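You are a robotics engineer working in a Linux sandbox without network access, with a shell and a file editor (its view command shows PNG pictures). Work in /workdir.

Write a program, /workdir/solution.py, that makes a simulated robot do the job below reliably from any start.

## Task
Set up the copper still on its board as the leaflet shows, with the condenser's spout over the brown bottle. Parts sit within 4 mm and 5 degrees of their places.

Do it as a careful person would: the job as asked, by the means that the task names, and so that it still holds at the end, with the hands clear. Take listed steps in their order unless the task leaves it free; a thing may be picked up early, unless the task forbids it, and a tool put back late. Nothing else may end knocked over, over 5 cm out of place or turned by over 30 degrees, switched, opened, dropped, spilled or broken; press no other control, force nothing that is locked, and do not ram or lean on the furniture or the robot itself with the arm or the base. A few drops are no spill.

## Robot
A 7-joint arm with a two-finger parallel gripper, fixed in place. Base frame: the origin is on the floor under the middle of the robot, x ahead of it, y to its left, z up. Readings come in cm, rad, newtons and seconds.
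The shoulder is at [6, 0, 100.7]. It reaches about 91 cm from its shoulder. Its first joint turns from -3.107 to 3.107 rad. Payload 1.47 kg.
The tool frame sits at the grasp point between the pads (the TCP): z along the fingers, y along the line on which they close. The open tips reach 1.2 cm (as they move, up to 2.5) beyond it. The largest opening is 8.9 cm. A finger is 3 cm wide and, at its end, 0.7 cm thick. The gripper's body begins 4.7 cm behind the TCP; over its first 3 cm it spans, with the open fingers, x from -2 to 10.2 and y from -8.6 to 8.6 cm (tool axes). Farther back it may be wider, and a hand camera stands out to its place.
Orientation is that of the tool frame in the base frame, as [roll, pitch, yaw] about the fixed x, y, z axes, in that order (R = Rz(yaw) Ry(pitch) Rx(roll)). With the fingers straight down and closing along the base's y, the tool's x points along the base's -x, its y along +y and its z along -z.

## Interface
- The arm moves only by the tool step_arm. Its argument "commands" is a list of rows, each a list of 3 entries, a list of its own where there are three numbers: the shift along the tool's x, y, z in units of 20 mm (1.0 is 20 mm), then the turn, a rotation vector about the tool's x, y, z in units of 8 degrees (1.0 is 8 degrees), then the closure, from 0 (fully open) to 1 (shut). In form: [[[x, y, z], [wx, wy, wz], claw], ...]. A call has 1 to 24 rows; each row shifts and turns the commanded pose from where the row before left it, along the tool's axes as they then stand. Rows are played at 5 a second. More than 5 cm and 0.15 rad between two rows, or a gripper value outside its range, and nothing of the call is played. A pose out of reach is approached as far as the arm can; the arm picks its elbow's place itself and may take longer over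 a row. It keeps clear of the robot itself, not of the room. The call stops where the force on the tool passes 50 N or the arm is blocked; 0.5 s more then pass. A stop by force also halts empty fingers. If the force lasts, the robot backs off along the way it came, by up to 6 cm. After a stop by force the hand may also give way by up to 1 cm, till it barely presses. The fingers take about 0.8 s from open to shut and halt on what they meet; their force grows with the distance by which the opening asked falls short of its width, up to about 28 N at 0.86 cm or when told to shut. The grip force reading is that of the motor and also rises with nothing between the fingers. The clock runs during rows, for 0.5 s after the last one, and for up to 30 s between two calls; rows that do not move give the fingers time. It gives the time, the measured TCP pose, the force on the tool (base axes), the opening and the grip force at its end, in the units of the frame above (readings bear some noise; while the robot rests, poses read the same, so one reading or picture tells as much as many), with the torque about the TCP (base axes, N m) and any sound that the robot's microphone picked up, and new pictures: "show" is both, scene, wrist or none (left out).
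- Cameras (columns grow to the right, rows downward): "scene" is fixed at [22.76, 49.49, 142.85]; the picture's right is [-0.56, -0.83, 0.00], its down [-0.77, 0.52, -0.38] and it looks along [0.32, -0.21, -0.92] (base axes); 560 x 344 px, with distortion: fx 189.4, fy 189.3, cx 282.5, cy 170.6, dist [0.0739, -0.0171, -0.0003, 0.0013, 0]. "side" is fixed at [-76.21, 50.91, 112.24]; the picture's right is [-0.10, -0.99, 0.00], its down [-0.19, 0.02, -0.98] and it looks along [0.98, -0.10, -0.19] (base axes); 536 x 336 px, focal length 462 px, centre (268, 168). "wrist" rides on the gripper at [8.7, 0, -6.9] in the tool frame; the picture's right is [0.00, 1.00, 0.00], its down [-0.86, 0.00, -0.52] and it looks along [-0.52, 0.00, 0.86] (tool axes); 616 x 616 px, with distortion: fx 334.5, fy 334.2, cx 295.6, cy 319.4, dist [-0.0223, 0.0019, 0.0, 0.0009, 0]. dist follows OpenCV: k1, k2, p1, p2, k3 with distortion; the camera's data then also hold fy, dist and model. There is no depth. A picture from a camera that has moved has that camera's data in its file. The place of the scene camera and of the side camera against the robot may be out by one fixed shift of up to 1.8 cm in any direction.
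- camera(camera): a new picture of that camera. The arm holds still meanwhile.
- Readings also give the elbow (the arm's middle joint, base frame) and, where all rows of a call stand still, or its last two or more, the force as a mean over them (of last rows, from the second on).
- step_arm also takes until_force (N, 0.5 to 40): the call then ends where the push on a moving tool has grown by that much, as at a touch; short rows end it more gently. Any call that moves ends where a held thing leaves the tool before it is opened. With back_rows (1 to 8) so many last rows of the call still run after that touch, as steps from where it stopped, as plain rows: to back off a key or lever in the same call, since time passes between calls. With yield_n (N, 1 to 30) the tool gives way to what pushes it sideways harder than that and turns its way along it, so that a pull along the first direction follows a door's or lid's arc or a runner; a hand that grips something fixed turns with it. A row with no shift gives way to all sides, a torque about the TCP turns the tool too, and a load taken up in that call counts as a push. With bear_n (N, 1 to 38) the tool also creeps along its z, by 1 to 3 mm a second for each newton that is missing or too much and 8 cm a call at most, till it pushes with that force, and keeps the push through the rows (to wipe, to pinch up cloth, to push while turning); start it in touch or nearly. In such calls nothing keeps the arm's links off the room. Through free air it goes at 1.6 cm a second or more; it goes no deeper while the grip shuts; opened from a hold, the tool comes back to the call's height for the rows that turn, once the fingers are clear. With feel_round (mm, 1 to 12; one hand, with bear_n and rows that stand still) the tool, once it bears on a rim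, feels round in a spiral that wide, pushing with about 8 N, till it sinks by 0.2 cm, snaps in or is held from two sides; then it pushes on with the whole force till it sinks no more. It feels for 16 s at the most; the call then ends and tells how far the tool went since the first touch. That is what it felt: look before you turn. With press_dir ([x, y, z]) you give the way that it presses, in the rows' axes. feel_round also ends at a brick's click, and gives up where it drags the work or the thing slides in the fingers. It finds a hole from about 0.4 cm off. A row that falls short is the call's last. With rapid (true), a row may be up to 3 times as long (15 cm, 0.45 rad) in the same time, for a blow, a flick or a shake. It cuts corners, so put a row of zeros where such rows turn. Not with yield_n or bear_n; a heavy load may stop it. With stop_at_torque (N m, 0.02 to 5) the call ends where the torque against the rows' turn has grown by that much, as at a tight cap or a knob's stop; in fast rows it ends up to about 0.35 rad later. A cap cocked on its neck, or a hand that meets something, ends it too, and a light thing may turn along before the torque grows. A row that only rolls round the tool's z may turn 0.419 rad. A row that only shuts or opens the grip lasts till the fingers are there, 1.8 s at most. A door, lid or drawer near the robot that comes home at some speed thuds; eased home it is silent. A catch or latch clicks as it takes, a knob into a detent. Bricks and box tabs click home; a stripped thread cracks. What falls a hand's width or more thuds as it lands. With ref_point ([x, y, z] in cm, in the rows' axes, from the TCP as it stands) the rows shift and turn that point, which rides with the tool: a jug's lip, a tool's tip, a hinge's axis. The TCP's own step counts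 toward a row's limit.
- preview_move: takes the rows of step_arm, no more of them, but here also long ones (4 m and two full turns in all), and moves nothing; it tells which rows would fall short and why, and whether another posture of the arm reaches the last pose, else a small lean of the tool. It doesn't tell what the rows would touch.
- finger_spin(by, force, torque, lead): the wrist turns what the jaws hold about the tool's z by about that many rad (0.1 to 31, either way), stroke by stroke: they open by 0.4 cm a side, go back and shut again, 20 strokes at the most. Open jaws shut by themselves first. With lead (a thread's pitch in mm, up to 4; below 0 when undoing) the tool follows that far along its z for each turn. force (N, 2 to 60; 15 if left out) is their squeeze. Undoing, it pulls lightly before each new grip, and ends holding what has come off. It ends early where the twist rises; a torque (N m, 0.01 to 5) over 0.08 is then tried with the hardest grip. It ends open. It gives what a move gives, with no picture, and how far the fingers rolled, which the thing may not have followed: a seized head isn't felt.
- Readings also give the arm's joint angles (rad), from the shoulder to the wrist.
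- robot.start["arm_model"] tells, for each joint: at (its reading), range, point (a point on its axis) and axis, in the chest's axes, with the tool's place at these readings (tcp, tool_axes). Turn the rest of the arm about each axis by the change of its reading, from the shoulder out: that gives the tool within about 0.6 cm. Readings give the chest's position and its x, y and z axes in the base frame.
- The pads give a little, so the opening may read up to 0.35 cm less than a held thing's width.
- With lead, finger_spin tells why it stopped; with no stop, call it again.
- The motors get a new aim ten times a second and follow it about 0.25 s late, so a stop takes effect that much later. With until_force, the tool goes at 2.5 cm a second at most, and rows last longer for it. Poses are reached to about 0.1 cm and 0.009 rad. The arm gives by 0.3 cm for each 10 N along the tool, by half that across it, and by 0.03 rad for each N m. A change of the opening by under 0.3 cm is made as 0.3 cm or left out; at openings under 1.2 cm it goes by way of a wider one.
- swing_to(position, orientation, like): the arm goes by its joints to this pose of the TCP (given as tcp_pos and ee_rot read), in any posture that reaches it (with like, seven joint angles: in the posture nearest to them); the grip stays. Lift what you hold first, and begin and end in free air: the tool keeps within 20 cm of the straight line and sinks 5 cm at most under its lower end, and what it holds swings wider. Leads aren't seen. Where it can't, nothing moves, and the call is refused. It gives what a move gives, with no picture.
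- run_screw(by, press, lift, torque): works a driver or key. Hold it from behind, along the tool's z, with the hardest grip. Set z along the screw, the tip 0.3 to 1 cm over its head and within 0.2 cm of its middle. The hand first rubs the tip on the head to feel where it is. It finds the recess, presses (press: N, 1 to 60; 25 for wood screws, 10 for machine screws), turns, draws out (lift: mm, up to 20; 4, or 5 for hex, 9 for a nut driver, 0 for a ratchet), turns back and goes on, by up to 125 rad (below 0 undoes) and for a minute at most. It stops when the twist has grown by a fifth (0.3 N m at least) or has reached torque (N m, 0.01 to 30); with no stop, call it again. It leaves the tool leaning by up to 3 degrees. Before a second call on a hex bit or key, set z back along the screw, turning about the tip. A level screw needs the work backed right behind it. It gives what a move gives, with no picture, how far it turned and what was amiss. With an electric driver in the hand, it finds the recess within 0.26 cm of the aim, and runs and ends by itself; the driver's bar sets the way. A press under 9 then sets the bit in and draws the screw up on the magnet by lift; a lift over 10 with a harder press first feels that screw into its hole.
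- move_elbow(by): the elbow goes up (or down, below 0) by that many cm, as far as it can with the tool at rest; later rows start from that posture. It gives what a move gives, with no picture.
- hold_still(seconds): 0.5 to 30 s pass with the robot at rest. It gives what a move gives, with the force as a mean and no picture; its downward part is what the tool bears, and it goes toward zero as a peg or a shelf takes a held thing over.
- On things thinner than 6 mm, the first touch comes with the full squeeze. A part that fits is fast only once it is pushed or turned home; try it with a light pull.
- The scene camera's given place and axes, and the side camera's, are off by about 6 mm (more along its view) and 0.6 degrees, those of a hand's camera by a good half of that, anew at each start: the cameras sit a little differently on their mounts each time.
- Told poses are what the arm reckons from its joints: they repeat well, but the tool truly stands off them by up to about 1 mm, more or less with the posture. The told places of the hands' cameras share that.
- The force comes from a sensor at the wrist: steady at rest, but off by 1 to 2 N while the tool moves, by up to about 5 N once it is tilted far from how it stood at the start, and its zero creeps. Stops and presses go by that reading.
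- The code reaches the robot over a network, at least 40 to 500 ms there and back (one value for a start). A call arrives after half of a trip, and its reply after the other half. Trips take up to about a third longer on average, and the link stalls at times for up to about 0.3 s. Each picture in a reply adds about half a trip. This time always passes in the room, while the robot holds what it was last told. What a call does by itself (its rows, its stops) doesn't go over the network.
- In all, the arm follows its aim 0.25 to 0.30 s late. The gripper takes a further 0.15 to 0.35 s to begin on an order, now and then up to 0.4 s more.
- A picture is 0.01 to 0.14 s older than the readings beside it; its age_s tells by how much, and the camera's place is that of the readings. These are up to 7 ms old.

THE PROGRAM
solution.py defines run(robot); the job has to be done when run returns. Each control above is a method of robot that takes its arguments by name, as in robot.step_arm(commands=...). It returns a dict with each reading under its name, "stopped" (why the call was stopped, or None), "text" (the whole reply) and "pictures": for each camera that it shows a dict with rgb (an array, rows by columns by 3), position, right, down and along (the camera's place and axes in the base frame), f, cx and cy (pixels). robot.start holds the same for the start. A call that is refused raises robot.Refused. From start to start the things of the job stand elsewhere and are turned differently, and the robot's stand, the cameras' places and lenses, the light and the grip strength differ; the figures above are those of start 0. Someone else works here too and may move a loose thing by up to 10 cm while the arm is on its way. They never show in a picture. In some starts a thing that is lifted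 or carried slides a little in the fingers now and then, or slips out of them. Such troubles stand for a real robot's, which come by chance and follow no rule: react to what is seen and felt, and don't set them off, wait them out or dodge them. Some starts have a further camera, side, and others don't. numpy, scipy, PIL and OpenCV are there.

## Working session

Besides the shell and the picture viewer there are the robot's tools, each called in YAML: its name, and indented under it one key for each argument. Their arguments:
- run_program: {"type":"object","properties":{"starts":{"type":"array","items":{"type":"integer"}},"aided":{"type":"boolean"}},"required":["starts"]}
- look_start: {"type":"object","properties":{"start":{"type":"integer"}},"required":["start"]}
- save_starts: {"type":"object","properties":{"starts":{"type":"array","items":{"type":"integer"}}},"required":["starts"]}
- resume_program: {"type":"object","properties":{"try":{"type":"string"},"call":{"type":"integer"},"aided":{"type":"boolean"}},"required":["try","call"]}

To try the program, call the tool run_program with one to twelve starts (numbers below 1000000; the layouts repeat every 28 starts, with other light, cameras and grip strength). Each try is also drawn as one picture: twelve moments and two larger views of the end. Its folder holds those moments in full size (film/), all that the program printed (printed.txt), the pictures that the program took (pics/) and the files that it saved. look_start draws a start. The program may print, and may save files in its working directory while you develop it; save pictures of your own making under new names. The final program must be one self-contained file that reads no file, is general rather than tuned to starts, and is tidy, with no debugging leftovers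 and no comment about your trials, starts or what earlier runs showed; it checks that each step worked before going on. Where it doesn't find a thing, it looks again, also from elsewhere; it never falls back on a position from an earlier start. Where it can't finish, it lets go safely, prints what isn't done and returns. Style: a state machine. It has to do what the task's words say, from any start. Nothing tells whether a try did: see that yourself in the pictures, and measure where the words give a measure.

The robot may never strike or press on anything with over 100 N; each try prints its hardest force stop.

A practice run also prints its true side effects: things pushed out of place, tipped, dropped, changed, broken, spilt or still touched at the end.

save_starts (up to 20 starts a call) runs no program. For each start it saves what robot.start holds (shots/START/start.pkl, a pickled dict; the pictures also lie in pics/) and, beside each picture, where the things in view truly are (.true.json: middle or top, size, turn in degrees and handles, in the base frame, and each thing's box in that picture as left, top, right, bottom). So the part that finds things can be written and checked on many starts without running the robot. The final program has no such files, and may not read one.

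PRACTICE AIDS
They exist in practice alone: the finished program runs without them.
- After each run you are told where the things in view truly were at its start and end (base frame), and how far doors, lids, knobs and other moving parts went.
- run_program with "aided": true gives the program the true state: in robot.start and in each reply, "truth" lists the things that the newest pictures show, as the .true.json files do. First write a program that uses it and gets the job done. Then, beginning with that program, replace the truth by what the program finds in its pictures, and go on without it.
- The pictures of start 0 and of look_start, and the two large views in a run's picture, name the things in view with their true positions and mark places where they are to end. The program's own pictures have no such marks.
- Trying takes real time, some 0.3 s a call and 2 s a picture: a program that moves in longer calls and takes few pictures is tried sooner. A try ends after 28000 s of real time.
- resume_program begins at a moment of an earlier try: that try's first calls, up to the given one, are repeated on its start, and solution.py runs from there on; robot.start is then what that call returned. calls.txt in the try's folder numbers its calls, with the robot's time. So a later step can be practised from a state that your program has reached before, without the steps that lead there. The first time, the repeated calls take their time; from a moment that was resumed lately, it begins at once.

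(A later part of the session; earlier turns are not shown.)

```bash
cd /workdir; wc -l src/*.py tools/*.py; cat src/10_geometry.py src/20_kit.py
```

```text
   281 src/10_geometry.py
   121 src/20_kit.py
   175 src/30_camera.py
    84 src/35_calibrate.py
    68 src/40_fit.py
   137 src/50_find.py
   213 src/55_bench.py
   171 src/60_arm.py
   118 src/70_plan.py
   106 src/75_grips.py
   442 src/80_job.py
     4 src/90_run.py
    26 tools/base.py
    18 tools/brief.py
    55 tools/cam.py
    72 tools/dev.py
    66 tools/devtail.py
    26 tools/dims.py
    11 tools/fit1.py
    32 tools/rect.py
    79 tools/shapefit.py
    11 tools/slides.py
    12 tools/summ.py
    10 tools/t_survey.py
  2338 total
import copy
import itertools
from collections import Counter
from dataclasses import dataclass
from functools import cached_property

import cv2
import numpy as np
from scipy.interpolate import CubicSpline
from scipy.optimize import least_squares
from scipy.sparse.csgraph import dijkstra
from scipy.spatial import ConvexHull
from scipy.spatial.transform import Rotation

# ---------------------------------------------------------------------------
# Geometry (cm and rad throughout)
# ---------------------------------------------------------------------------

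UP = np.array([0.0, 0.0, 1.0])
rad = np.radians


def vec(*values):
    return np.array(values, float)


def norm(v):
    return np.sqrt(np.einsum("...i,...i->...", v, v))


def unit(v):
    return v / np.maximum(norm(v), 1e-9)[..., None]


def wrap(angle):
    return (angle + np.pi) % (2 * np.pi) - np.pi


def rotation(vector):
    return cv2.Rodrigues(np.asarray(vector, float))[0]


def angle_between(a, b):
    return float(np.arctan2(norm(np.cross(a, b)), a @ b))


def turn_onto(a, b):
    """The least rotation that takes direction a to direction b."""
    axis = np.cross(a, b)
    if norm(axis) < 1e-6:
        axis = np.cross(a, vec(0.6, 0.8, 0.1))
    return rotation(unit(axis) * angle_between(a, b))


def level(heading, length=1.0):
    return length * vec(np.cos(heading), np.sin(heading), 0.0)


class Pose:
    def __init__(self, p=(0, 0, 0), R=None):
        self.p = np.array(p, float)
        self.R = np.eye(3) if R is None else np.array(R, float)

    @staticmethod
    def upright(p, yaw=0.0):
        return Pose(p, rotation(UP * yaw))

    def __call__(self, points):
        return np.asarray(points, float) @ self.R.T + self.p

    def __matmul__(self, other):
        return Pose(self(other.p), self.R @ other.R)

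    def local(self, points):
        return (np.asarray(points, float) - self.p) @ self.R

    def inverse(self):
        return Pose(-self.p @ self.R, self.R.T)

    def shifted(self, by):
        return Pose(self.p + by, self.R)

    def turned(self, R, about):
        return Pose(about + R @ (self.p - about), R @ self.R)

    def near(self, other, distance, angle):
        return norm(self.p - other.p) < distance and Rotation.from_matrix(self.R.T @ other.R).magnitude() < angle

    @property
    def axis(self):
        return self.R[:, 2]

    @property
    def yaw(self):
        return float(np.arctan2(self.R[1, 0], self.R[0, 0]))

    @property
    def lean(self):
        return angle_between(self.axis, UP)


def subdivide(points, spacing):
    """A polyline with points added so that no piece is longer than spacing."""
    points = np.asarray(points, float)
    pieces = [np.linspace(a, b, int(np.ceil(norm(b - a) / spacing - 1e-6)), endpoint=False)
              for a, b in zip(points, points[1:])]
    return np.vstack(pieces + [points[-1:]])


def curve(*points):
    """A smooth line through the points."""
    points = np.array(points, float)
    length = np.r_[0, np.cumsum(norm(np.diff(points, axis=0)))]
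    return list(CubicSpline(length, points)(np.linspace(0, length[-1], int(length[-1] / 0.3) + 2)))


def circles(rings, spacing):
    """Points round (radius, height) rings: the ring of each, and its way out and along."""
    counts = np.clip((2 * np.pi * rings[:, 0] / spacing).astype(int), 12, 72) * (rings[:, 0] > 0.05)
    ring = np.repeat(np.arange(len(rings)), counts)
    phi = np.concatenate([np.arange(n) * 2 * np.pi / max(n, 1) for n in counts])
    out = np.c_[np.cos(phi), np.sin(phi), 0 * phi]
    return out * rings[ring, :1] + UP * rings[ring, 1:], ring, out, np.cross(UP, out)


class Lathe:
    """A solid of revolution about z. Its (radius, height) outline runs up the outside."""

    CELL = 0.025

    def __init__(self, material, outline, at=(0, 0, 0)):
        self.material, self.at = material, vec(*at)
        self.outline = outline = np.array(outline, float)
        self.ring = subdivide(np.vstack([outline, outline[:1]]), 0.35)[:-1]
        step = np.roll(self.ring, -1, 0) - self.ring
        self.middle, self.way = self.ring + step / 2, unit(step)
        self.normal = self.way[:, ::-1] * [1, -1]
        self.corner = np.sum(self.way * np.roll(self.way, 1, 0), 1) < np.cos(rad(33))
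        self.rim = circles(self.ring, 0.3)
        reach, low, high = outline[:, 0].max(), outline[:, 1].min(), outline[:, 1].max()
        self.box = self.at + [[-reach, -reach, low], [reach, reach, high]]
        self.origin = vec(0, low - 2)
        solid = np.zeros((int((high - low + 4) / self.CELL), int((reach + 2) / self.CELL)), np.uint8)
        cv2.fillPoly(solid, [np.round((outline - self.origin) / self.CELL).astype(np.int32)], 1)
        self.field = self.CELL * (cv2.distanceTransform(1 - solid, cv2.DIST_L2, 5)
                                  - np.maximum(cv2.distanceTransform(solid, cv2.DIST_L2, 5) - 1, 0))

    def distance(self, points):
        q = points - self.at
        cell = np.stack([np.hypot(q[..., 0], q[..., 1]), q[..., 2] - self.origin[1]], -1) / self.CELL
        inside = np.clip(cell, 0, np.array(self.field.shape[::-1]) - 1)
        index = (inside + 0.5).astype(int)
        return self.field[index[..., 1], index[..., 0]] + norm(cell - inside) * self.CELL

    def contour(self, eye):
        """Points and tangents of the rims and of the outline seen from eye."""
        eye = eye - self.at
        points, ring, out, along = self.rim
        offset = self.normal[:, 1] * (eye[2] - self.middle[:, 1]) - self.normal[:, 0] * self.middle[:, 0]
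        toward = out @ eye
        after = self.normal[ring, 0] * toward + offset[ring] > 0
        before = self.normal[ring - 1, 0] * toward + offset[ring - 1] > 0
        shown = np.where(self.corner[ring], after | before, after != before)
        cosine = -offset / np.maximum(self.normal[:, 0] * np.hypot(eye[0], eye[1]), 1e-6)
        side = np.tile(np.flatnonzero((np.abs(cosine) < 1) & (self.normal[:, 0] > 0.2)), 2)
        phi = np.arctan2(eye[1], eye[0]) + np.arccos(cosine[side]) * np.repeat([1, -1], len(side) // 2)
        out = np.c_[np.cos(phi), np.sin(phi), 0 * phi]
        limb = out * self.middle[side, :1] + UP * self.middle[side, 1:]
        return (np.vstack([points[shown], limb]) + self.at,
                np.vstack([along[shown], out * self.way[side, :1] + UP * self.way[side, 1:]]))

    def surface(self):
        points, ring, out, _ = circles(self.middle[::2], 0.7)
        normal = self.normal[::2][ring]
        return points + self.at, out * normal[:, :1] + UP * normal[:, 1:]


class Tube:
    """A round bar along a polyline."""

    def __init__(self, material, radius, line):
        self.material, self.radius, self.line = material, radius, np.array(line, float)
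        dense = subdivide(self.line, 0.3)
        self.middle, self.way = (dense[1:] + dense[:-1]) / 2, unit(np.diff(dense, axis=0))
        self.box = np.array([self.line.min(0) - radius, self.line.max(0) + radius])

    def distance(self, points):
        start, step = self.line[:-1], np.diff(self.line, axis=0)
        q = points[..., None, :] - start
        share = np.clip(np.sum(q * step, -1) / np.sum(step * step, -1), 0, 1)
        return norm(q - share[..., None] * step).min(-1) - self.radius

    def contour(self, eye):
        across = unit(np.cross(self.way, eye - self.middle)) * self.radius
        return np.vstack([self.middle + across, self.middle - across]), np.vstack([self.way] * 2)

    def surface(self):
        middle, way = self.middle[::2], self.way[::2]
        u = unit(np.cross(way, vec(0.01, 1, 0)))
        normal = np.vstack([np.cos(a) * u + np.sin(a) * np.cross(way, u) for a in np.arange(6) * np.pi / 3])
        return np.tile(middle, (6, 1)) + self.radius * normal, normal


class Block:
    """A box between two corners."""

    def __init__(self, material, low, high, spacing=0.6):
        self.material, self.box, self.spacing = material, np.sort(np.array([low, high], float), 0), spacing

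    def distance(self, points):
        q = np.abs(points - self.box.mean(0)) - (self.box[1] - self.box[0]) / 2
        return norm(np.maximum(q, 0)) + np.minimum(q.max(-1), 0)

    def ticks(self, axis, spacing):
        edges = np.linspace(*self.box[:, axis], int(np.ceil(np.ptp(self.box[:, axis]) / spacing)) + 1)
        return (edges[1:] + edges[:-1]) / 2

    def contour(self, eye):
        lines = [np.array(list(itertools.product(
            *[self.ticks(k, self.spacing) if k == axis else self.box[:, k] for k in range(3)])))
            for axis in range(3)]
        return np.vstack(lines), np.repeat(np.eye(3), [len(line) for line in lines], 0)

    def surface(self):
        faces = [np.array(list(itertools.product(
            *[[self.box[end, k]] if k == axis else self.ticks(k, 2 * self.spacing) for k in range(3)])))
            for end in range(2) for axis in range(3)]
        return np.vstack(faces), np.repeat(np.vstack([-np.eye(3), np.eye(3)]), [len(f) for f in faces], 0)


class Shape:
    """A rigid thing made of solids."""

    def __init__(self, *solids):
        self.solids = solids
        corners = np.vstack([solid.box for solid in solids])
        self.bounds = Block(None, corners.min(0), corners.max(0))
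        self.centre = self.bounds.box.mean(0)
        self.height = self.bounds.box[1, 2]
        skins = [solid.surface() for solid in solids]
        points, normals = (np.vstack(column) for column in zip(*skins))
        materials = np.repeat([solid.material for solid in solids], [len(skin[0]) for skin in skins])
        bare = self.distance(points + 0.08 * normals) > 0.02
        self.skin, self.normals, self.materials = points[bare], normals[bare], materials[bare]

    def distance(self, points, within=0.3):
        """Signed distance to the surface, cut off at within."""
        flat = points.reshape(-1, 3)
        result = np.full(len(flat), float(within))
        for solid in self.solids:
            near = np.flatnonzero(((flat > solid.box[0] - within) & (flat < solid.box[1] + within)).all(1))
            if len(near):
                result[near] = np.minimum(result[near], solid.distance(flat[near]))
        return result.reshape(points.shape[:-1])

    def hides(self, points, eye):
        """Which points this shape covers as seen from eye."""
        ray = unit(eye - points)
        with np.errstate(divide="ignore", invalid="ignore"):
            crossing = (self.bounds.box[:, None] - points) / ray
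        enter = np.maximum(np.nanmax(crossing.min(0), 1), 0.1)
        leave = np.minimum(np.nanmin(crossing.max(0), 1), norm(eye - points))
        through = np.flatnonzero(leave > enter)
        hidden = np.zeros(len(points), bool)
        if len(through):
            steps = enter[through, None] + (leave - enter)[through, None] * np.linspace(0, 1, 40) ** 1.4
            probes = points[through, None] + steps[..., None] * ray[through, None]
            hidden[through] = self.distance(probes, 0.0).min(1) < -0.04
        return hidden

    def contour(self, eye):
        points, tangents = (np.vstack(column) for column in zip(*[s.contour(eye) for s in self.solids]))
        shown = ~self.hides(points, eye) & (self.distance(points, 0.0) > -0.04)
        return points[shown], tangents[shown]

    def face(self, eye):
        """Surface points seen from eye: place, material and the area each shows."""
        area = np.sum(self.normals * unit(eye - self.skin), 1)
        front = np.flatnonzero(area > 0.25)
        front = front[~self.hides(self.skin[front], eye)]
        return self.skin[front], self.materials[front], area[front]


# ---------------------------------------------------------------------------
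# The kit. Each shape has its origin in the middle of its foot and z up.
# ---------------------------------------------------------------------------

WOOD, WALNUT, COPPER, BRASS, IRON, GLASS, PALE = range(7)
OPEN = 8.87  # the hand's largest opening


def rod(material, radius, low, high, at=(0, 0, 0)):
    return Lathe(material, [(0, low), (radius, low), (radius, high), (0, high)], at)


def sleeve(material, outer, inner, low, high, at=(0, 0, 0)):
    return Lathe(material, [(inner, low), (outer, low), (outer, high), (inner, high)], at)


BURNER = Shape(
    Lathe(BRASS, [(0, 0), (2.37, 0), (2.42, 1.9), (2.37, 2.14), (1.08, 2.7), (1.08, 3.42), (0, 3.42)]),
    rod(PALE, 0.32, 3.42, 4.26))
BOTTLE = Shape(
    Lathe(GLASS, [(0, 0), (1.84, 0), (1.81, 5.0), (1.1, 6.05), (1.09, 7.2), (0.83, 7.2), (0.83, 3), (0, 3)]))
STOVE = Shape(sleeve(IRON, 4.3, 3.95, 0, 5.6))
POT = Shape(
    Lathe(COPPER, [(0, 0), (3.7, 0), (3.7, 0.8),
                   *curve((4.45, 0.8), (4.84, 1.8), (4.92, 2.8), (4.43, 4.5), (2.8, 5.75)),
                   (2.8, 7.8), (2.62, 7.8), (2.5, 5.6), (1.87, 5.6), (1.87, 5.3), (4.4, 3.5), (0, 0.4)]))
SIEVE = Shape(rod(PALE, 2.34, 0, 0.28), rod(PALE, 0.29, 0.28, 2.38), rod(BRASS, 0.68, 2.38, 3.58))
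COLUMN = Shape(
    sleeve(BRASS, 2.35, 2.0, 0, 1.0),
    Lathe(COPPER, [(2.0, 1.0), (2.8, 1.0), (2.82, 5.2), (2.62, 5.2), (2.55, 4.7), (2.5, 1.3), (2.0, 1.3)]))
HEAD = Shape(
    rod(BRASS, 2.35, 0, 1.0),
    Lathe(COPPER, [(0, 1), *curve((2.86, 1), (3.3, 1.8), (3.42, 2.55), (3.0, 3.66), (2.04, 4.45), (1.13, 5.17)),
                   (0.97, 5.62), (0, 5.62)]),
    Lathe(BRASS, [(0, 5.62), (0.97, 5.62), (0.97, 7.22), (0.83, 7.22), (0.62, 6.8), (0.62, 5.7), (0, 5.7)]))
CUP = Shape(
    Lathe(COPPER, [(0, 0), (2.89, 0), (2.9, 6.6), (2.68, 6.6), (2.63, 0.4), (0, 0.4)]),
    Tube(BRASS, 0.3, [(2.9, 0, 1.8), (6.0, 0, 1.3), (6.7, 0, 0.9), (6.75, 0, 0.3)]))
COIL = Shape(
    sleeve(COPPER, 2.38, 1.88, 0, 5.22),
    Lathe(BRASS, [(0, 6.9), (0.97, 6.9), (0.97, 9.0), (0.83, 9.0), (0.65, 8.6), (0.65, 7.4), (0, 7.4)]))
PIPE = Shape(
    Tube(COPPER, 0.52, [(0, 0, 5.3), (0, 0, 8.6), (0.2, 0, 9.15), (0.7, 0, 9.4), (1.3, 0, 9.3), (10.8, 0, 5.8),
                        (11.4, 0, 5.4), (11.6, 0, 4.8), (11.6, 0, 0.3)]),
    Lathe(BRASS, [(0, 9.45), (0.76, 9.45), (0.78, 11.8), (0.48, 11.8), (0.3, 11.4), (0.3, 9.6), (0, 9.6)],
          at=(1.55, 0, 0)))
DIAL = Shape(
    Lathe(PALE, [(0, 0), (0.19, 0.15), (0.19, 1.95), (0.58, 1.95), (0.58, 2.55), (1.46, 2.55), (1.46, 3.68), (0, 3.68)]))

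# The board's frame: origin under its middle, y along it to the burner's ring, x to the leaflet.
PLANK = Shape(Block(WALNUT, (-6.0, -14, 0), (6.0, 14, 1.6), 1.0))
BIG_RING = Shape(Lathe(BRASS, [(2.55, 0), (3.83, 0), (3.8, 0.4), (3.62, 0.78), (2.78, 0.78), (2.58, 0.4)]))
SMALL_RING = Shape(Lathe(BRASS, [(2.02, 0), (2.3, 0), (2.3, 0.75), (2.18, 0.75), (2.02, 0.35)]))
STAND = Shape(Lathe(BRASS, [(0, 0), (1.97, 0), (1.97, 0.38), (0.88, 1.2), (0.88, 7.6), (3.5, 7.6), (3.5, 9.1),
                            (3.28, 9.1), (3.05, 8.5), (3.02, 8.1), (0, 8.1)]))
FITTINGS = {"plank": (PLANK, (0, 0, 0)), "big ring": (BIG_RING, (0, 7.35, 1.6)),
            "stand": (STAND, (0, -4.18, 1.6)), "small ring": (SMALL_RING, (0, -11.13, 1.6))}
BOARD = Shape(PLANK.solids[0], *[Lathe(BRASS, shape.solids[0].outline, at)
                                 for shape, at in FITTINGS.values() if shape is not PLANK])

# The rack, in the frame of the pipe that stands in it.
RACK = Shape(
    Block(WALNUT, (-1.7, -1.7, -0.8), (18.4, 1.7, 0), 1.0),
    rod(WALNUT, 1.25, 0, 7.0), rod(WALNUT, 1.25, 0, 2.0, (11.6, 0, 0)), rod(WALNUT, 1.25, 0, 2.0, (16.7, 0, 0)))

# The leaflet's frame: origin in the middle of its lower edge, y along that edge, z up its face.
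LEAFLET = Shape(Block(PALE, (0, -21, 0), (0.4, 21, 30.5), 1.5))
LEAFLET_LEAN = rad(18.3)
LEAFLET_FOOT = Shape(Block(PALE, (0, -21, 0), (13, 21, 0.4), 5.0))

# What the arm keeps out of, in the board's frame. The surroundings: wall, window sill, counter and what is on it.
TABLE = Shape(Block(WOOD, (-22.8, -36.5, -5), (21.5, 37.2, 0), 50.0))
CLUTTER = Shape(Block(WOOD, (-22.8, -36.5, -5), (21.5, 37.2, 13), 50.0))
SURROUNDINGS = Shape(*[Block(WOOD, low, high, 50.0) for low, high in (
    ((21.4, -90, -5), (40, 90, 90)),
    ((15.4, 10.3, 21.7), (21.5, 90, 25.3)),
    ((-45, -90, -5), (21.5, -37.2, 18.4)),
    ((-35, -90, 18), (21.5, -46, 43)))])


@dataclass(frozen=True)
class Hold:
    """A round stretch of a part that the fingers can take, between the heights low and high."""
    width: float
    low: float
    high: float
    out: float = 0.0  # how far along the part's x the stretch lies

    @property
    def opening(self):
        return min(self.width + 1.6, OPEN)


@dataclass(frozen=True)
class Part:
    name: str
    shape: Shape
    base: str  # what it goes on
    seat: float  # the height of its foot over the foot of its base
    depth: float  # how far it goes in
    holds: tuple  # the best first
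    keyed: bool = False  # whether its turn about its own axis matters


# In the leaflet's order.
PARTS = {part.name: part for part in (
    Part("burner", BURNER, "big ring", 0.0, 0.75, (Hold(4.84, 0.92, 2.0),)),
    Part("bottle", BOTTLE, "small ring", 0.0, 0.75, (Hold(3.7, 2.3, 5.0), Hold(3.7, 3.4, 5.0), Hold(2.16, 6.0, 7.2))),
    Part("stove", STOVE, "big ring", 0.0, 0.75, (Hold(8.6, 2.6, 5.6), Hold(8.6, 3.8, 5.6))),
    Part("pot", POT, "stove", 4.8, 0.8, (Hold(5.64, 5.95, 7.8),)),
    Part("sieve", SIEVE, "pot", 5.6, 2.2, (Hold(1.36, 1.95, 3.58), Hold(1.36, 2.45, 3.58))),
    Part("column", COLUMN, "pot", 6.8, 1.0, (Hold(5.64, 1.9, 5.2), Hold(5.64, 3.2, 5.2))),
    Part("head", HEAD, "column", 4.2, 1.0, (Hold(1.92, 5.4, 7.22),)),
    Part("cup", CUP, "stand", 8.1, 1.0, (Hold(5.78, 3.0, 6.6), Hold(5.78, 4.5, 6.6)), keyed=True),
    Part("coil", COIL, "cup", 0.4, 6.2, (Hold(1.92, 6.8, 9.0), Hold(1.92, 7.5, 9.0))),
    Part("pipe", PIPE, "coil", 7.4, 2.1, (Hold(1.56, 10.15, 11.8, out=1.55),), keyed=True),
    Part("thermometer", DIAL, "pipe", 9.8, 1.95, (Hold(2.94, 2.1, 3.68), Hold(2.94, 2.6, 3.68))))}
PIPE_SPAN, WELL = 11.6, vec(1.55, 0, 0)
CUP_BODY, SPOUT = Shape(CUP.solids[0]), Shape(CUP.solids[1])
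```

```bash
cd /workdir; cat src/30_camera.py src/35_calibrate.py src/40_fit.py
```

```text
# ---------------------------------------------------------------------------
# Pictures
# ---------------------------------------------------------------------------

BINS = 12

# How each material looks, in logarithms of the colours. Brightness: mean, spread. Red over green: mean,
# change with brightness, spread. Green over blue: mean, change with brightness, with redness, spread.
PALETTE = np.array([
    [-0.05, 0.27, 0.20, -0.20, 0.06, 0.47, -0.11, 1.2, 0.08],  # WOOD
    [-0.75, 0.32, 0.33, -0.18, 0.08, 0.49, 0.15, 1.3, 0.10],  # WALNUT
    [-0.57, 0.42, 0.73, -0.45, 0.14, 0.77, 0.34, 1.0, 0.17],  # COPPER
    [-0.43, 0.44, 0.33, -0.30, 0.09, 1.19, 0.46, 2.0, 0.27],  # BRASS
    [-1.75, 0.44, 0.14, -0.03, 0.08, 0.19, 0.05, 0.9, 0.08],  # IRON
    [-1.53, 0.46, 0.53, 0.05, 0.17, 0.43, 0.19, 0.5, 0.15],  # GLASS
    [-0.05, 0.40, 0.02, -0.03, 0.07, 0.09, 0.00, 1.2, 0.08],  # PALE
], np.float32)


def sample(image, uv):
    """Values of an image between its pixels; uv has rows and columns of (u, v)."""
    return cv2.remap(image, uv.astype(np.float32), None, cv2.INTER_LINEAR, borderMode=cv2.BORDER_REPLICATE)


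def finger_reach(width):
    """How far the finger tips stand beyond the TCP: they swing on links as they shut."""
    return float(np.sqrt(5.5 ** 2 - (width / 2 - 0.89) ** 2) - 3.0)


class Mount:
    """How far the wrist camera truly sits from where it is said to be."""

    SPREAD = vec(0.006, 0.006, 0.006, 0.3, 0.3, 0.3)

    def __init__(self):
        self.error = np.zeros(6)

    def set(self, error, views):
        self.error = error.copy()
        for view in views:
            view.update()

    def correct(self, told):
        return told @ Pose(self.error[3:], rotation(self.error[:3]))


class View:
    """One picture of the wrist camera."""

    def __init__(self, picture, tool, width, mount):
        self.rgb = np.ascontiguousarray(picture["rgb"])
        u, _, vt = np.linalg.svd(np.array([picture["right"], picture["down"], picture["along"]], float).T)
        self.told = Pose(picture["position"], u @ vt)
        self.K = np.array([[picture["f"], 0, picture["cx"]],
                           [0, picture.get("fy", picture["f"]), picture["cy"]], [0, 0, 1]], float)
        self.dist = np.array(picture.get("dist", np.zeros(5)), float)
        self.tool, self.width, self.mount = tool, width, mount
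        self.maps = {}
        self.update()
        self.free = self.beside_hand()

    def update(self):
        self.pose = self.mount.correct(self.told)

    def imagined(self, tool):
        """What would be in sight with the hand at another pose."""
        view = copy.copy(self)
        view.pose, view.tool = tool @ self.tool.inverse() @ self.pose, tool
        return view

    def project(self, points):
        c = self.pose.local(points)
        depth = np.maximum(c[..., 2], 0.5)
        x, y = np.clip(c[..., 0] / depth, -2, 2), np.clip(c[..., 1] / depth, -2, 2)
        k1, k2, p1, p2 = self.dist[:4]
        r2 = x * x + y * y
        gain = 1 + r2 * (k1 + k2 * r2)
        u = self.K[0, 0] * (x * gain + 2 * p1 * x * y + p2 * (r2 + 2 * x * x)) + self.K[0, 2]
        v = self.K[1, 1] * (y * gain + p1 * (r2 + 2 * y * y) + 2 * p2 * x * y) + self.K[1, 2]
        return np.stack([np.where(c[..., 2] > 0.5, u, -1e3), v], -1)

    def rays(self, uv):
        """Lines of sight through pixels, in the camera's axes."""
        flat = cv2.undistortPoints(np.asarray(uv, float).reshape(-1, 1, 2), self.K, self.dist).reshape(-1, 2)
        return np.c_[flat, np.ones(len(flat))]

    def beside_hand(self):
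        """The pixels that the hand leaves free."""
        free = np.zeros(self.rgb.shape[:2], np.uint8)
        free[3:-3, 3:-3] = 1
        half, tip = self.width / 2, finger_reach(self.width)
        covers = [[(x, y, z) for x in (-2, 2.1) for y in (-5, 5) for z in (-6.5, -4.4)]]
        for side in (-1, 1):
            covers.append([(x, side * (half + y), tip - z) for x in (-1.55, 1.55)
                           for y, z in ((-0.05, -0.1), (0.75, -0.1), (1.15, 1.8), (1.15, 4), (-0.05, 4))])
            covers.append([(x, side * (half + y), tip - z) for x in (-1.9, 1.9)
                           for y, z in ((0, 3.8), (1.4, 3.8), (4, 6.3), (-1.5, 7.3))])
        for cover in covers:
            cv2.fillConvexPoly(free, cv2.convexHull(self.project(self.tool(cover)).astype(np.int32)), 0)
        return cv2.erode(free, np.ones((5, 5), np.uint8)).astype(bool)

    def without(self, thing):
        """The view less the pixels that a held thing takes up."""
        free = self.free.astype(np.uint8)
        for solid in thing.shape.solids:
            uv = self.project(thing.pose(solid.surface()[0])).astype(np.int32)
            for patch in [uv[i:i + 1] for i in range(len(uv))] if isinstance(solid, Tube) else [uv]:
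                cv2.fillConvexPoly(free, cv2.convexHull(patch), 0)
                cv2.polylines(free, [cv2.convexHull(patch)], True, 0, 24 if len(patch) == 1 else 10)
        view = copy.copy(self)
        view.free, view.maps = free.astype(bool), {}
        return view

    def pixel(self, uv):
        """Flat index of the nearest pixel."""
        rows, columns = self.free.shape
        return (np.clip(uv[..., 1] + 0.5, 0, rows - 1).astype(np.int32) * columns
                + np.clip(uv[..., 0] + 0.5, 0, columns - 1).astype(np.int32))

    def shows(self, uv):
        return self.free.ravel()[self.pixel(uv)]

    def colours(self):
        """For each pixel, how likely each material is."""
        if "colours" not in self.maps:
            r, g, b = np.log(cv2.GaussianBlur(self.rgb.astype(np.float32), (0, 0), 1.2) + 8).reshape(-1, 3).T
            likeness = []
            for light, light_spread, red, red_slope, red_spread, yellow, slope, red_share, spread in PALETTE:
                brighter, redder = (r + g) / 2 - 5 - light, r - g - red
                apart = ((brighter / light_spread) ** 2 + ((redder - red_slope * brighter) / red_spread) ** 2
                         + ((g - b - yellow - slope * brighter - red_share * redder) / spread) ** 2)
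                likeness.append((1 + apart / 4) ** -3.5 / (light_spread * red_spread * spread))
            self.maps["colours"] = (np.stack(likeness, 1) / (sum(likeness)[:, None] + 0.3)).astype(np.float16)
        return self.maps["colours"]

    def gradients(self):
        """Colour gradients along u and v, as shares of the brightness nearby."""
        if "gradients" not in self.maps:
            image = cv2.GaussianBlur(self.rgb.astype(np.float32), (0, 0), 0.8)
            light = cv2.GaussianBlur(image.mean(2), (0, 0), 5)[..., None] + 30
            self.maps["gradients"] = [cv2.Sobel(image, cv2.CV_32F, *order) / (8 * light)
                                      for order in ((1, 0), (0, 1))]
        return self.maps["gradients"]

    def edges(self):
        """For each of BINS directions, how much more of an edge each pixel is than its surroundings."""
        if "edges" not in self.maps:
            gu, gv = self.gradients()
            uu, vv, uv = (cv2.GaussianBlur((a * b).sum(2), (0, 0), 0.8) for a, b in ((gu, gu), (gv, gv), (gu, gv)))
            strength = np.hypot(uu - vv, 2 * uv)
            direction = np.arctan2(2 * uv, uu - vv)
            strength = strength / (strength + 0.04 ** 2) * self.free
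            layers = []
            for k in range(BINS):
                layer = strength * np.maximum(np.cos(direction - np.float32(2 * np.pi * k / BINS)), 0) ** 3
                layer = (layer - cv2.blur(layer, (21, 21))) * self.free
                layers.append(np.clip(127 * layer, -127, 127).astype(np.int8).ravel())
            self.maps["edges"] = np.array(layers)
        return self.maps["edges"]

    def nearest_edge(self, uv, normal, reach):
        """Offset along the normal to the likeliest edge within reach pixels, and how clear it is."""
        steps = np.arange(-reach - 1, reach + 1.01, 0.5)
        line = uv[:, None] + steps[:, None] * normal[:, None]
        gu, gv = (sample(g, line) for g in self.gradients())
        nu, nv = normal[:, :1, None], normal[:, 1:, None]
        across, along = np.sum((gu * nu + gv * nv) ** 2, 2), np.sum((gv * nu - gu * nv) ** 2, 2)
        profile = np.sqrt(across) * (across / (across + along + 1e-12)) ** 2
        left, centre, right = profile[:, :-2], profile[:, 1:-1], profile[:, 2:]
        clear = centre / (centre + 0.04) * ((centre >= left) & (centre > right))
        best = np.arange(len(uv)), np.argmax(clear * np.exp(-(steps[1:-1] / reach) ** 2), 1)
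        bend = np.minimum(left[best] - 2 * centre[best] + right[best], -1e-9)
        return steps[1:-1][best[1]] + np.clip(0.25 * (left[best] - right[best]) / bend, -0.5, 0.5), clear[best]


# ---------------------------------------------------------------------------
# The camera's mount and the table's height, from spots that several pictures show
# ---------------------------------------------------------------------------

# A finger's edges as the camera sees them, from the middle of the pad's end.
FINGER_EDGES = [((1.1, 0, -0.12), (-1.1, 0, -0.12)), ((-1.4, 0, -0.4), (-1.4, 0, -2.2)),
                ((1.5, 0.3, -0.09), (1.5, 0.55, -0.09))]


def spots(view):
    if "spots" not in view.maps:
        finder = cv2.SIFT_create(1500, contrastThreshold=0.015, enable_precise_upscale=True)
        keys, marks = finder.detectAndCompute(cv2.cvtColor(view.rgb, cv2.COLOR_RGB2GRAY), view.free.astype(np.uint8))
        view.maps["spots"] = (view.rays([key.pt for key in keys]), marks) if len(keys) > 8 else None
    return view.maps["spots"]


def shared_spots(views):
    """For pairs of views, the lines of sight to the spots that both show."""
    pairs = []
    for a, b in itertools.combinations([view for view in views if spots(view)], 2):
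        if norm(a.told.p - b.told.p) > 3:
            found = cv2.BFMatcher().knnMatch(spots(a)[1], spots(b)[1], k=2)
            index = np.array([(best.queryIdx, best.trainIdx) for best, second in found
                              if best.distance < 0.75 * second.distance])
            if len(index) >= 8:
                pairs.append((a, b, spots(a)[0][index[:, 0]], spots(b)[0][index[:, 1]]))
    return pairs


def skew(a, b, from_a, from_b):
    """By how many pixels each two lines of sight miss one another."""
    base = b.pose.p - a.pose.p
    in_a, in_b = np.cross(base, from_b @ b.pose.R.T) @ a.pose.R, np.cross(base, from_a @ a.pose.R.T) @ b.pose.R
    return a.K[0, 0] * np.sum(from_a * in_a, 1) / np.hypot(norm(in_a[:, :2]), norm(in_b[:, :2]))


def meeting_points(a, b, from_a, from_b):
    u, v = unit(from_a @ a.pose.R.T), unit(from_b @ b.pose.R.T)
    across = np.cross(u, v)
    depth = np.sum(np.cross(b.pose.p - a.pose.p, v) * across, 1) / np.maximum(norm(across) ** 2, 1e-9)
    return (a.pose.p + depth[:, None] * u)[(depth > 0) & (norm(across) > 0.15)]


def finger_marks(views, reach):
    """Points on the open fingers' outline, where the views show them, and the outline's normals there."""
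    blend = copy.copy(views[0])
    blend.rgb, blend.maps = np.mean([view.rgb for view in views], 0), {}
    corner = vec(0, blend.width / 2, finger_reach(blend.width))
    marks = []
    for side, edge in itertools.product((-1, 1), FINGER_EDGES):
        points = blend.tool((corner + np.linspace(*edge, 6)) * [1, side, 1])
        uv = blend.project(points)
        normal = np.tile(unit(uv[-1] - uv[0])[::-1] * [1, -1], (len(uv), 1))
        marks.append((points, uv + blend.nearest_edge(uv, normal, reach)[0][:, None] * normal, normal))
    return [np.vstack(column) for column in zip(*marks)]


def calibrate(mount, views):
    """Correct the mount till the views, all taken with the hand open, agree. Returns the spots' places."""
    def misfit(error, chosen, points, uv, normal):
        mount.set(error, views)
        fingers = np.sum((views[0].project(points) - uv) * normal, 1)
        return np.concatenate([skew(*pair) for pair in chosen] + [fingers] * 4 + [error / Mount.SPREAD] * 4)

    pairs, chosen = shared_spots(views), []
    for gate, scale, reach in ((12, 3, 24), (4, 1.2, 10), (2, 0.6, 4), (1.5, 0.5, 3)):
        kept = [np.abs(skew(*pair)) < gate for pair in pairs]
        chosen = [(a, b, p[keep], q[keep]) for (a, b, p, q), keep in zip(pairs, kept) if keep.sum() >= 8]
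        mount.set(least_squares(misfit, mount.error, args=(chosen, *finger_marks(views, reach)),
                                loss="cauchy", f_scale=scale, x_scale=Mount.SPREAD).x, views)
    return np.vstack([np.zeros((0, 3))] + [meeting_points(*pair) for pair in chosen])


def table_height(points):
    """The height at which the spots crowd most, between knee and chest."""
    heights = points[(points[:, 2] > 45) & (points[:, 2] < 100), 2]
    if len(heights) < 10:
        return None
    crowd = np.exp(-((heights[:, None] - heights[::1 + len(heights) // 800]) / 0.5) ** 2).sum(0)
    height = heights[::1 + len(heights) // 800][crowd.argmax()]
    return float(np.median(heights[np.abs(heights - height) < 0.6]))


# ---------------------------------------------------------------------------
# Fitting shapes to pictures
# ---------------------------------------------------------------------------

@dataclass
class Thing:
    shape: Shape
    pose: Pose

    @property
    def centre(self):
        return self.pose(self.shape.centre)

    def hides(self, points, eye):
        return self.shape.hides(self.pose.local(points), self.pose.local(eye))

    def distance(self, points, within):
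        return self.shape.distance(self.pose.local(points), within)


def in_sight(view, points, others):
    seen = view.shows(view.project(points))
    for other in others:
        if seen.any():
            seen[seen] = ~other.hides(points[seen], view.pose.p)
    return seen


def visible_contour(view, thing, others=()):
    """The contour points that the view should show, in the thing's frame, and their normals in the picture."""
    points, tangents = thing.shape.contour(thing.pose.local(view.pose.p))
    seen = in_sight(view, thing.pose(points), others)
    points, tangents = points[seen], tangents[seen]
    along = unit(view.project(thing.pose(points + 0.02 * tangents)) - view.project(thing.pose(points)))
    return points, along[:, ::-1] * [1, -1]


def moved(pose, change, pivot):
    """A pose shifted by change[:3] and turned about pivot by change[3:]."""
    return pose.turned(rotation(change[3:]), pivot).shifted(change[:3])


def refine(thing, views, slack, others=(), axes=np.eye(3)):
    """Draw a thing's contour onto the edges nearby.

    slack tells how far it may shift along and turn about each of the axes."""
    spread = np.kron(np.eye(2), axes) * np.asarray(slack, float)
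    contours = [(view, *visible_contour(view, thing, others)) for view in views]
    contours = [contour for contour in contours if len(contour[1]) >= 8]
    amount, pose = np.zeros(6), thing.pose
    for reach in (5, 3, 3, 2, 2) if contours else ():
        equations = []
        for view, points, normal in contours:
            placed = pose(points)
            uv = view.project(placed)
            push = np.stack([np.sum((view.project(placed + 0.01 * e) - uv) * normal, 1) for e in np.eye(3)], 1) / 0.01
            equations.append((np.c_[push, np.cross(placed - thing.centre, push)] @ spread,
                              *view.nearest_edge(uv, normal, reach)))
        rows, offsets, clear = (np.concatenate(column) for column in zip(*equations))
        step = np.zeros(6)
        for _ in range(4):
            trust = 0.3 * clear ** 2 / (1 + ((offsets - rows @ step) / (0.35 * reach)) ** 2)
            step = np.linalg.solve(rows.T @ (rows * trust[:, None]) + np.eye(6), rows.T @ (trust * offsets) - amount)
        amount += step
        pose = moved(thing.pose, spread @ amount, thing.centre)
    return Thing(thing.shape, pose)
```

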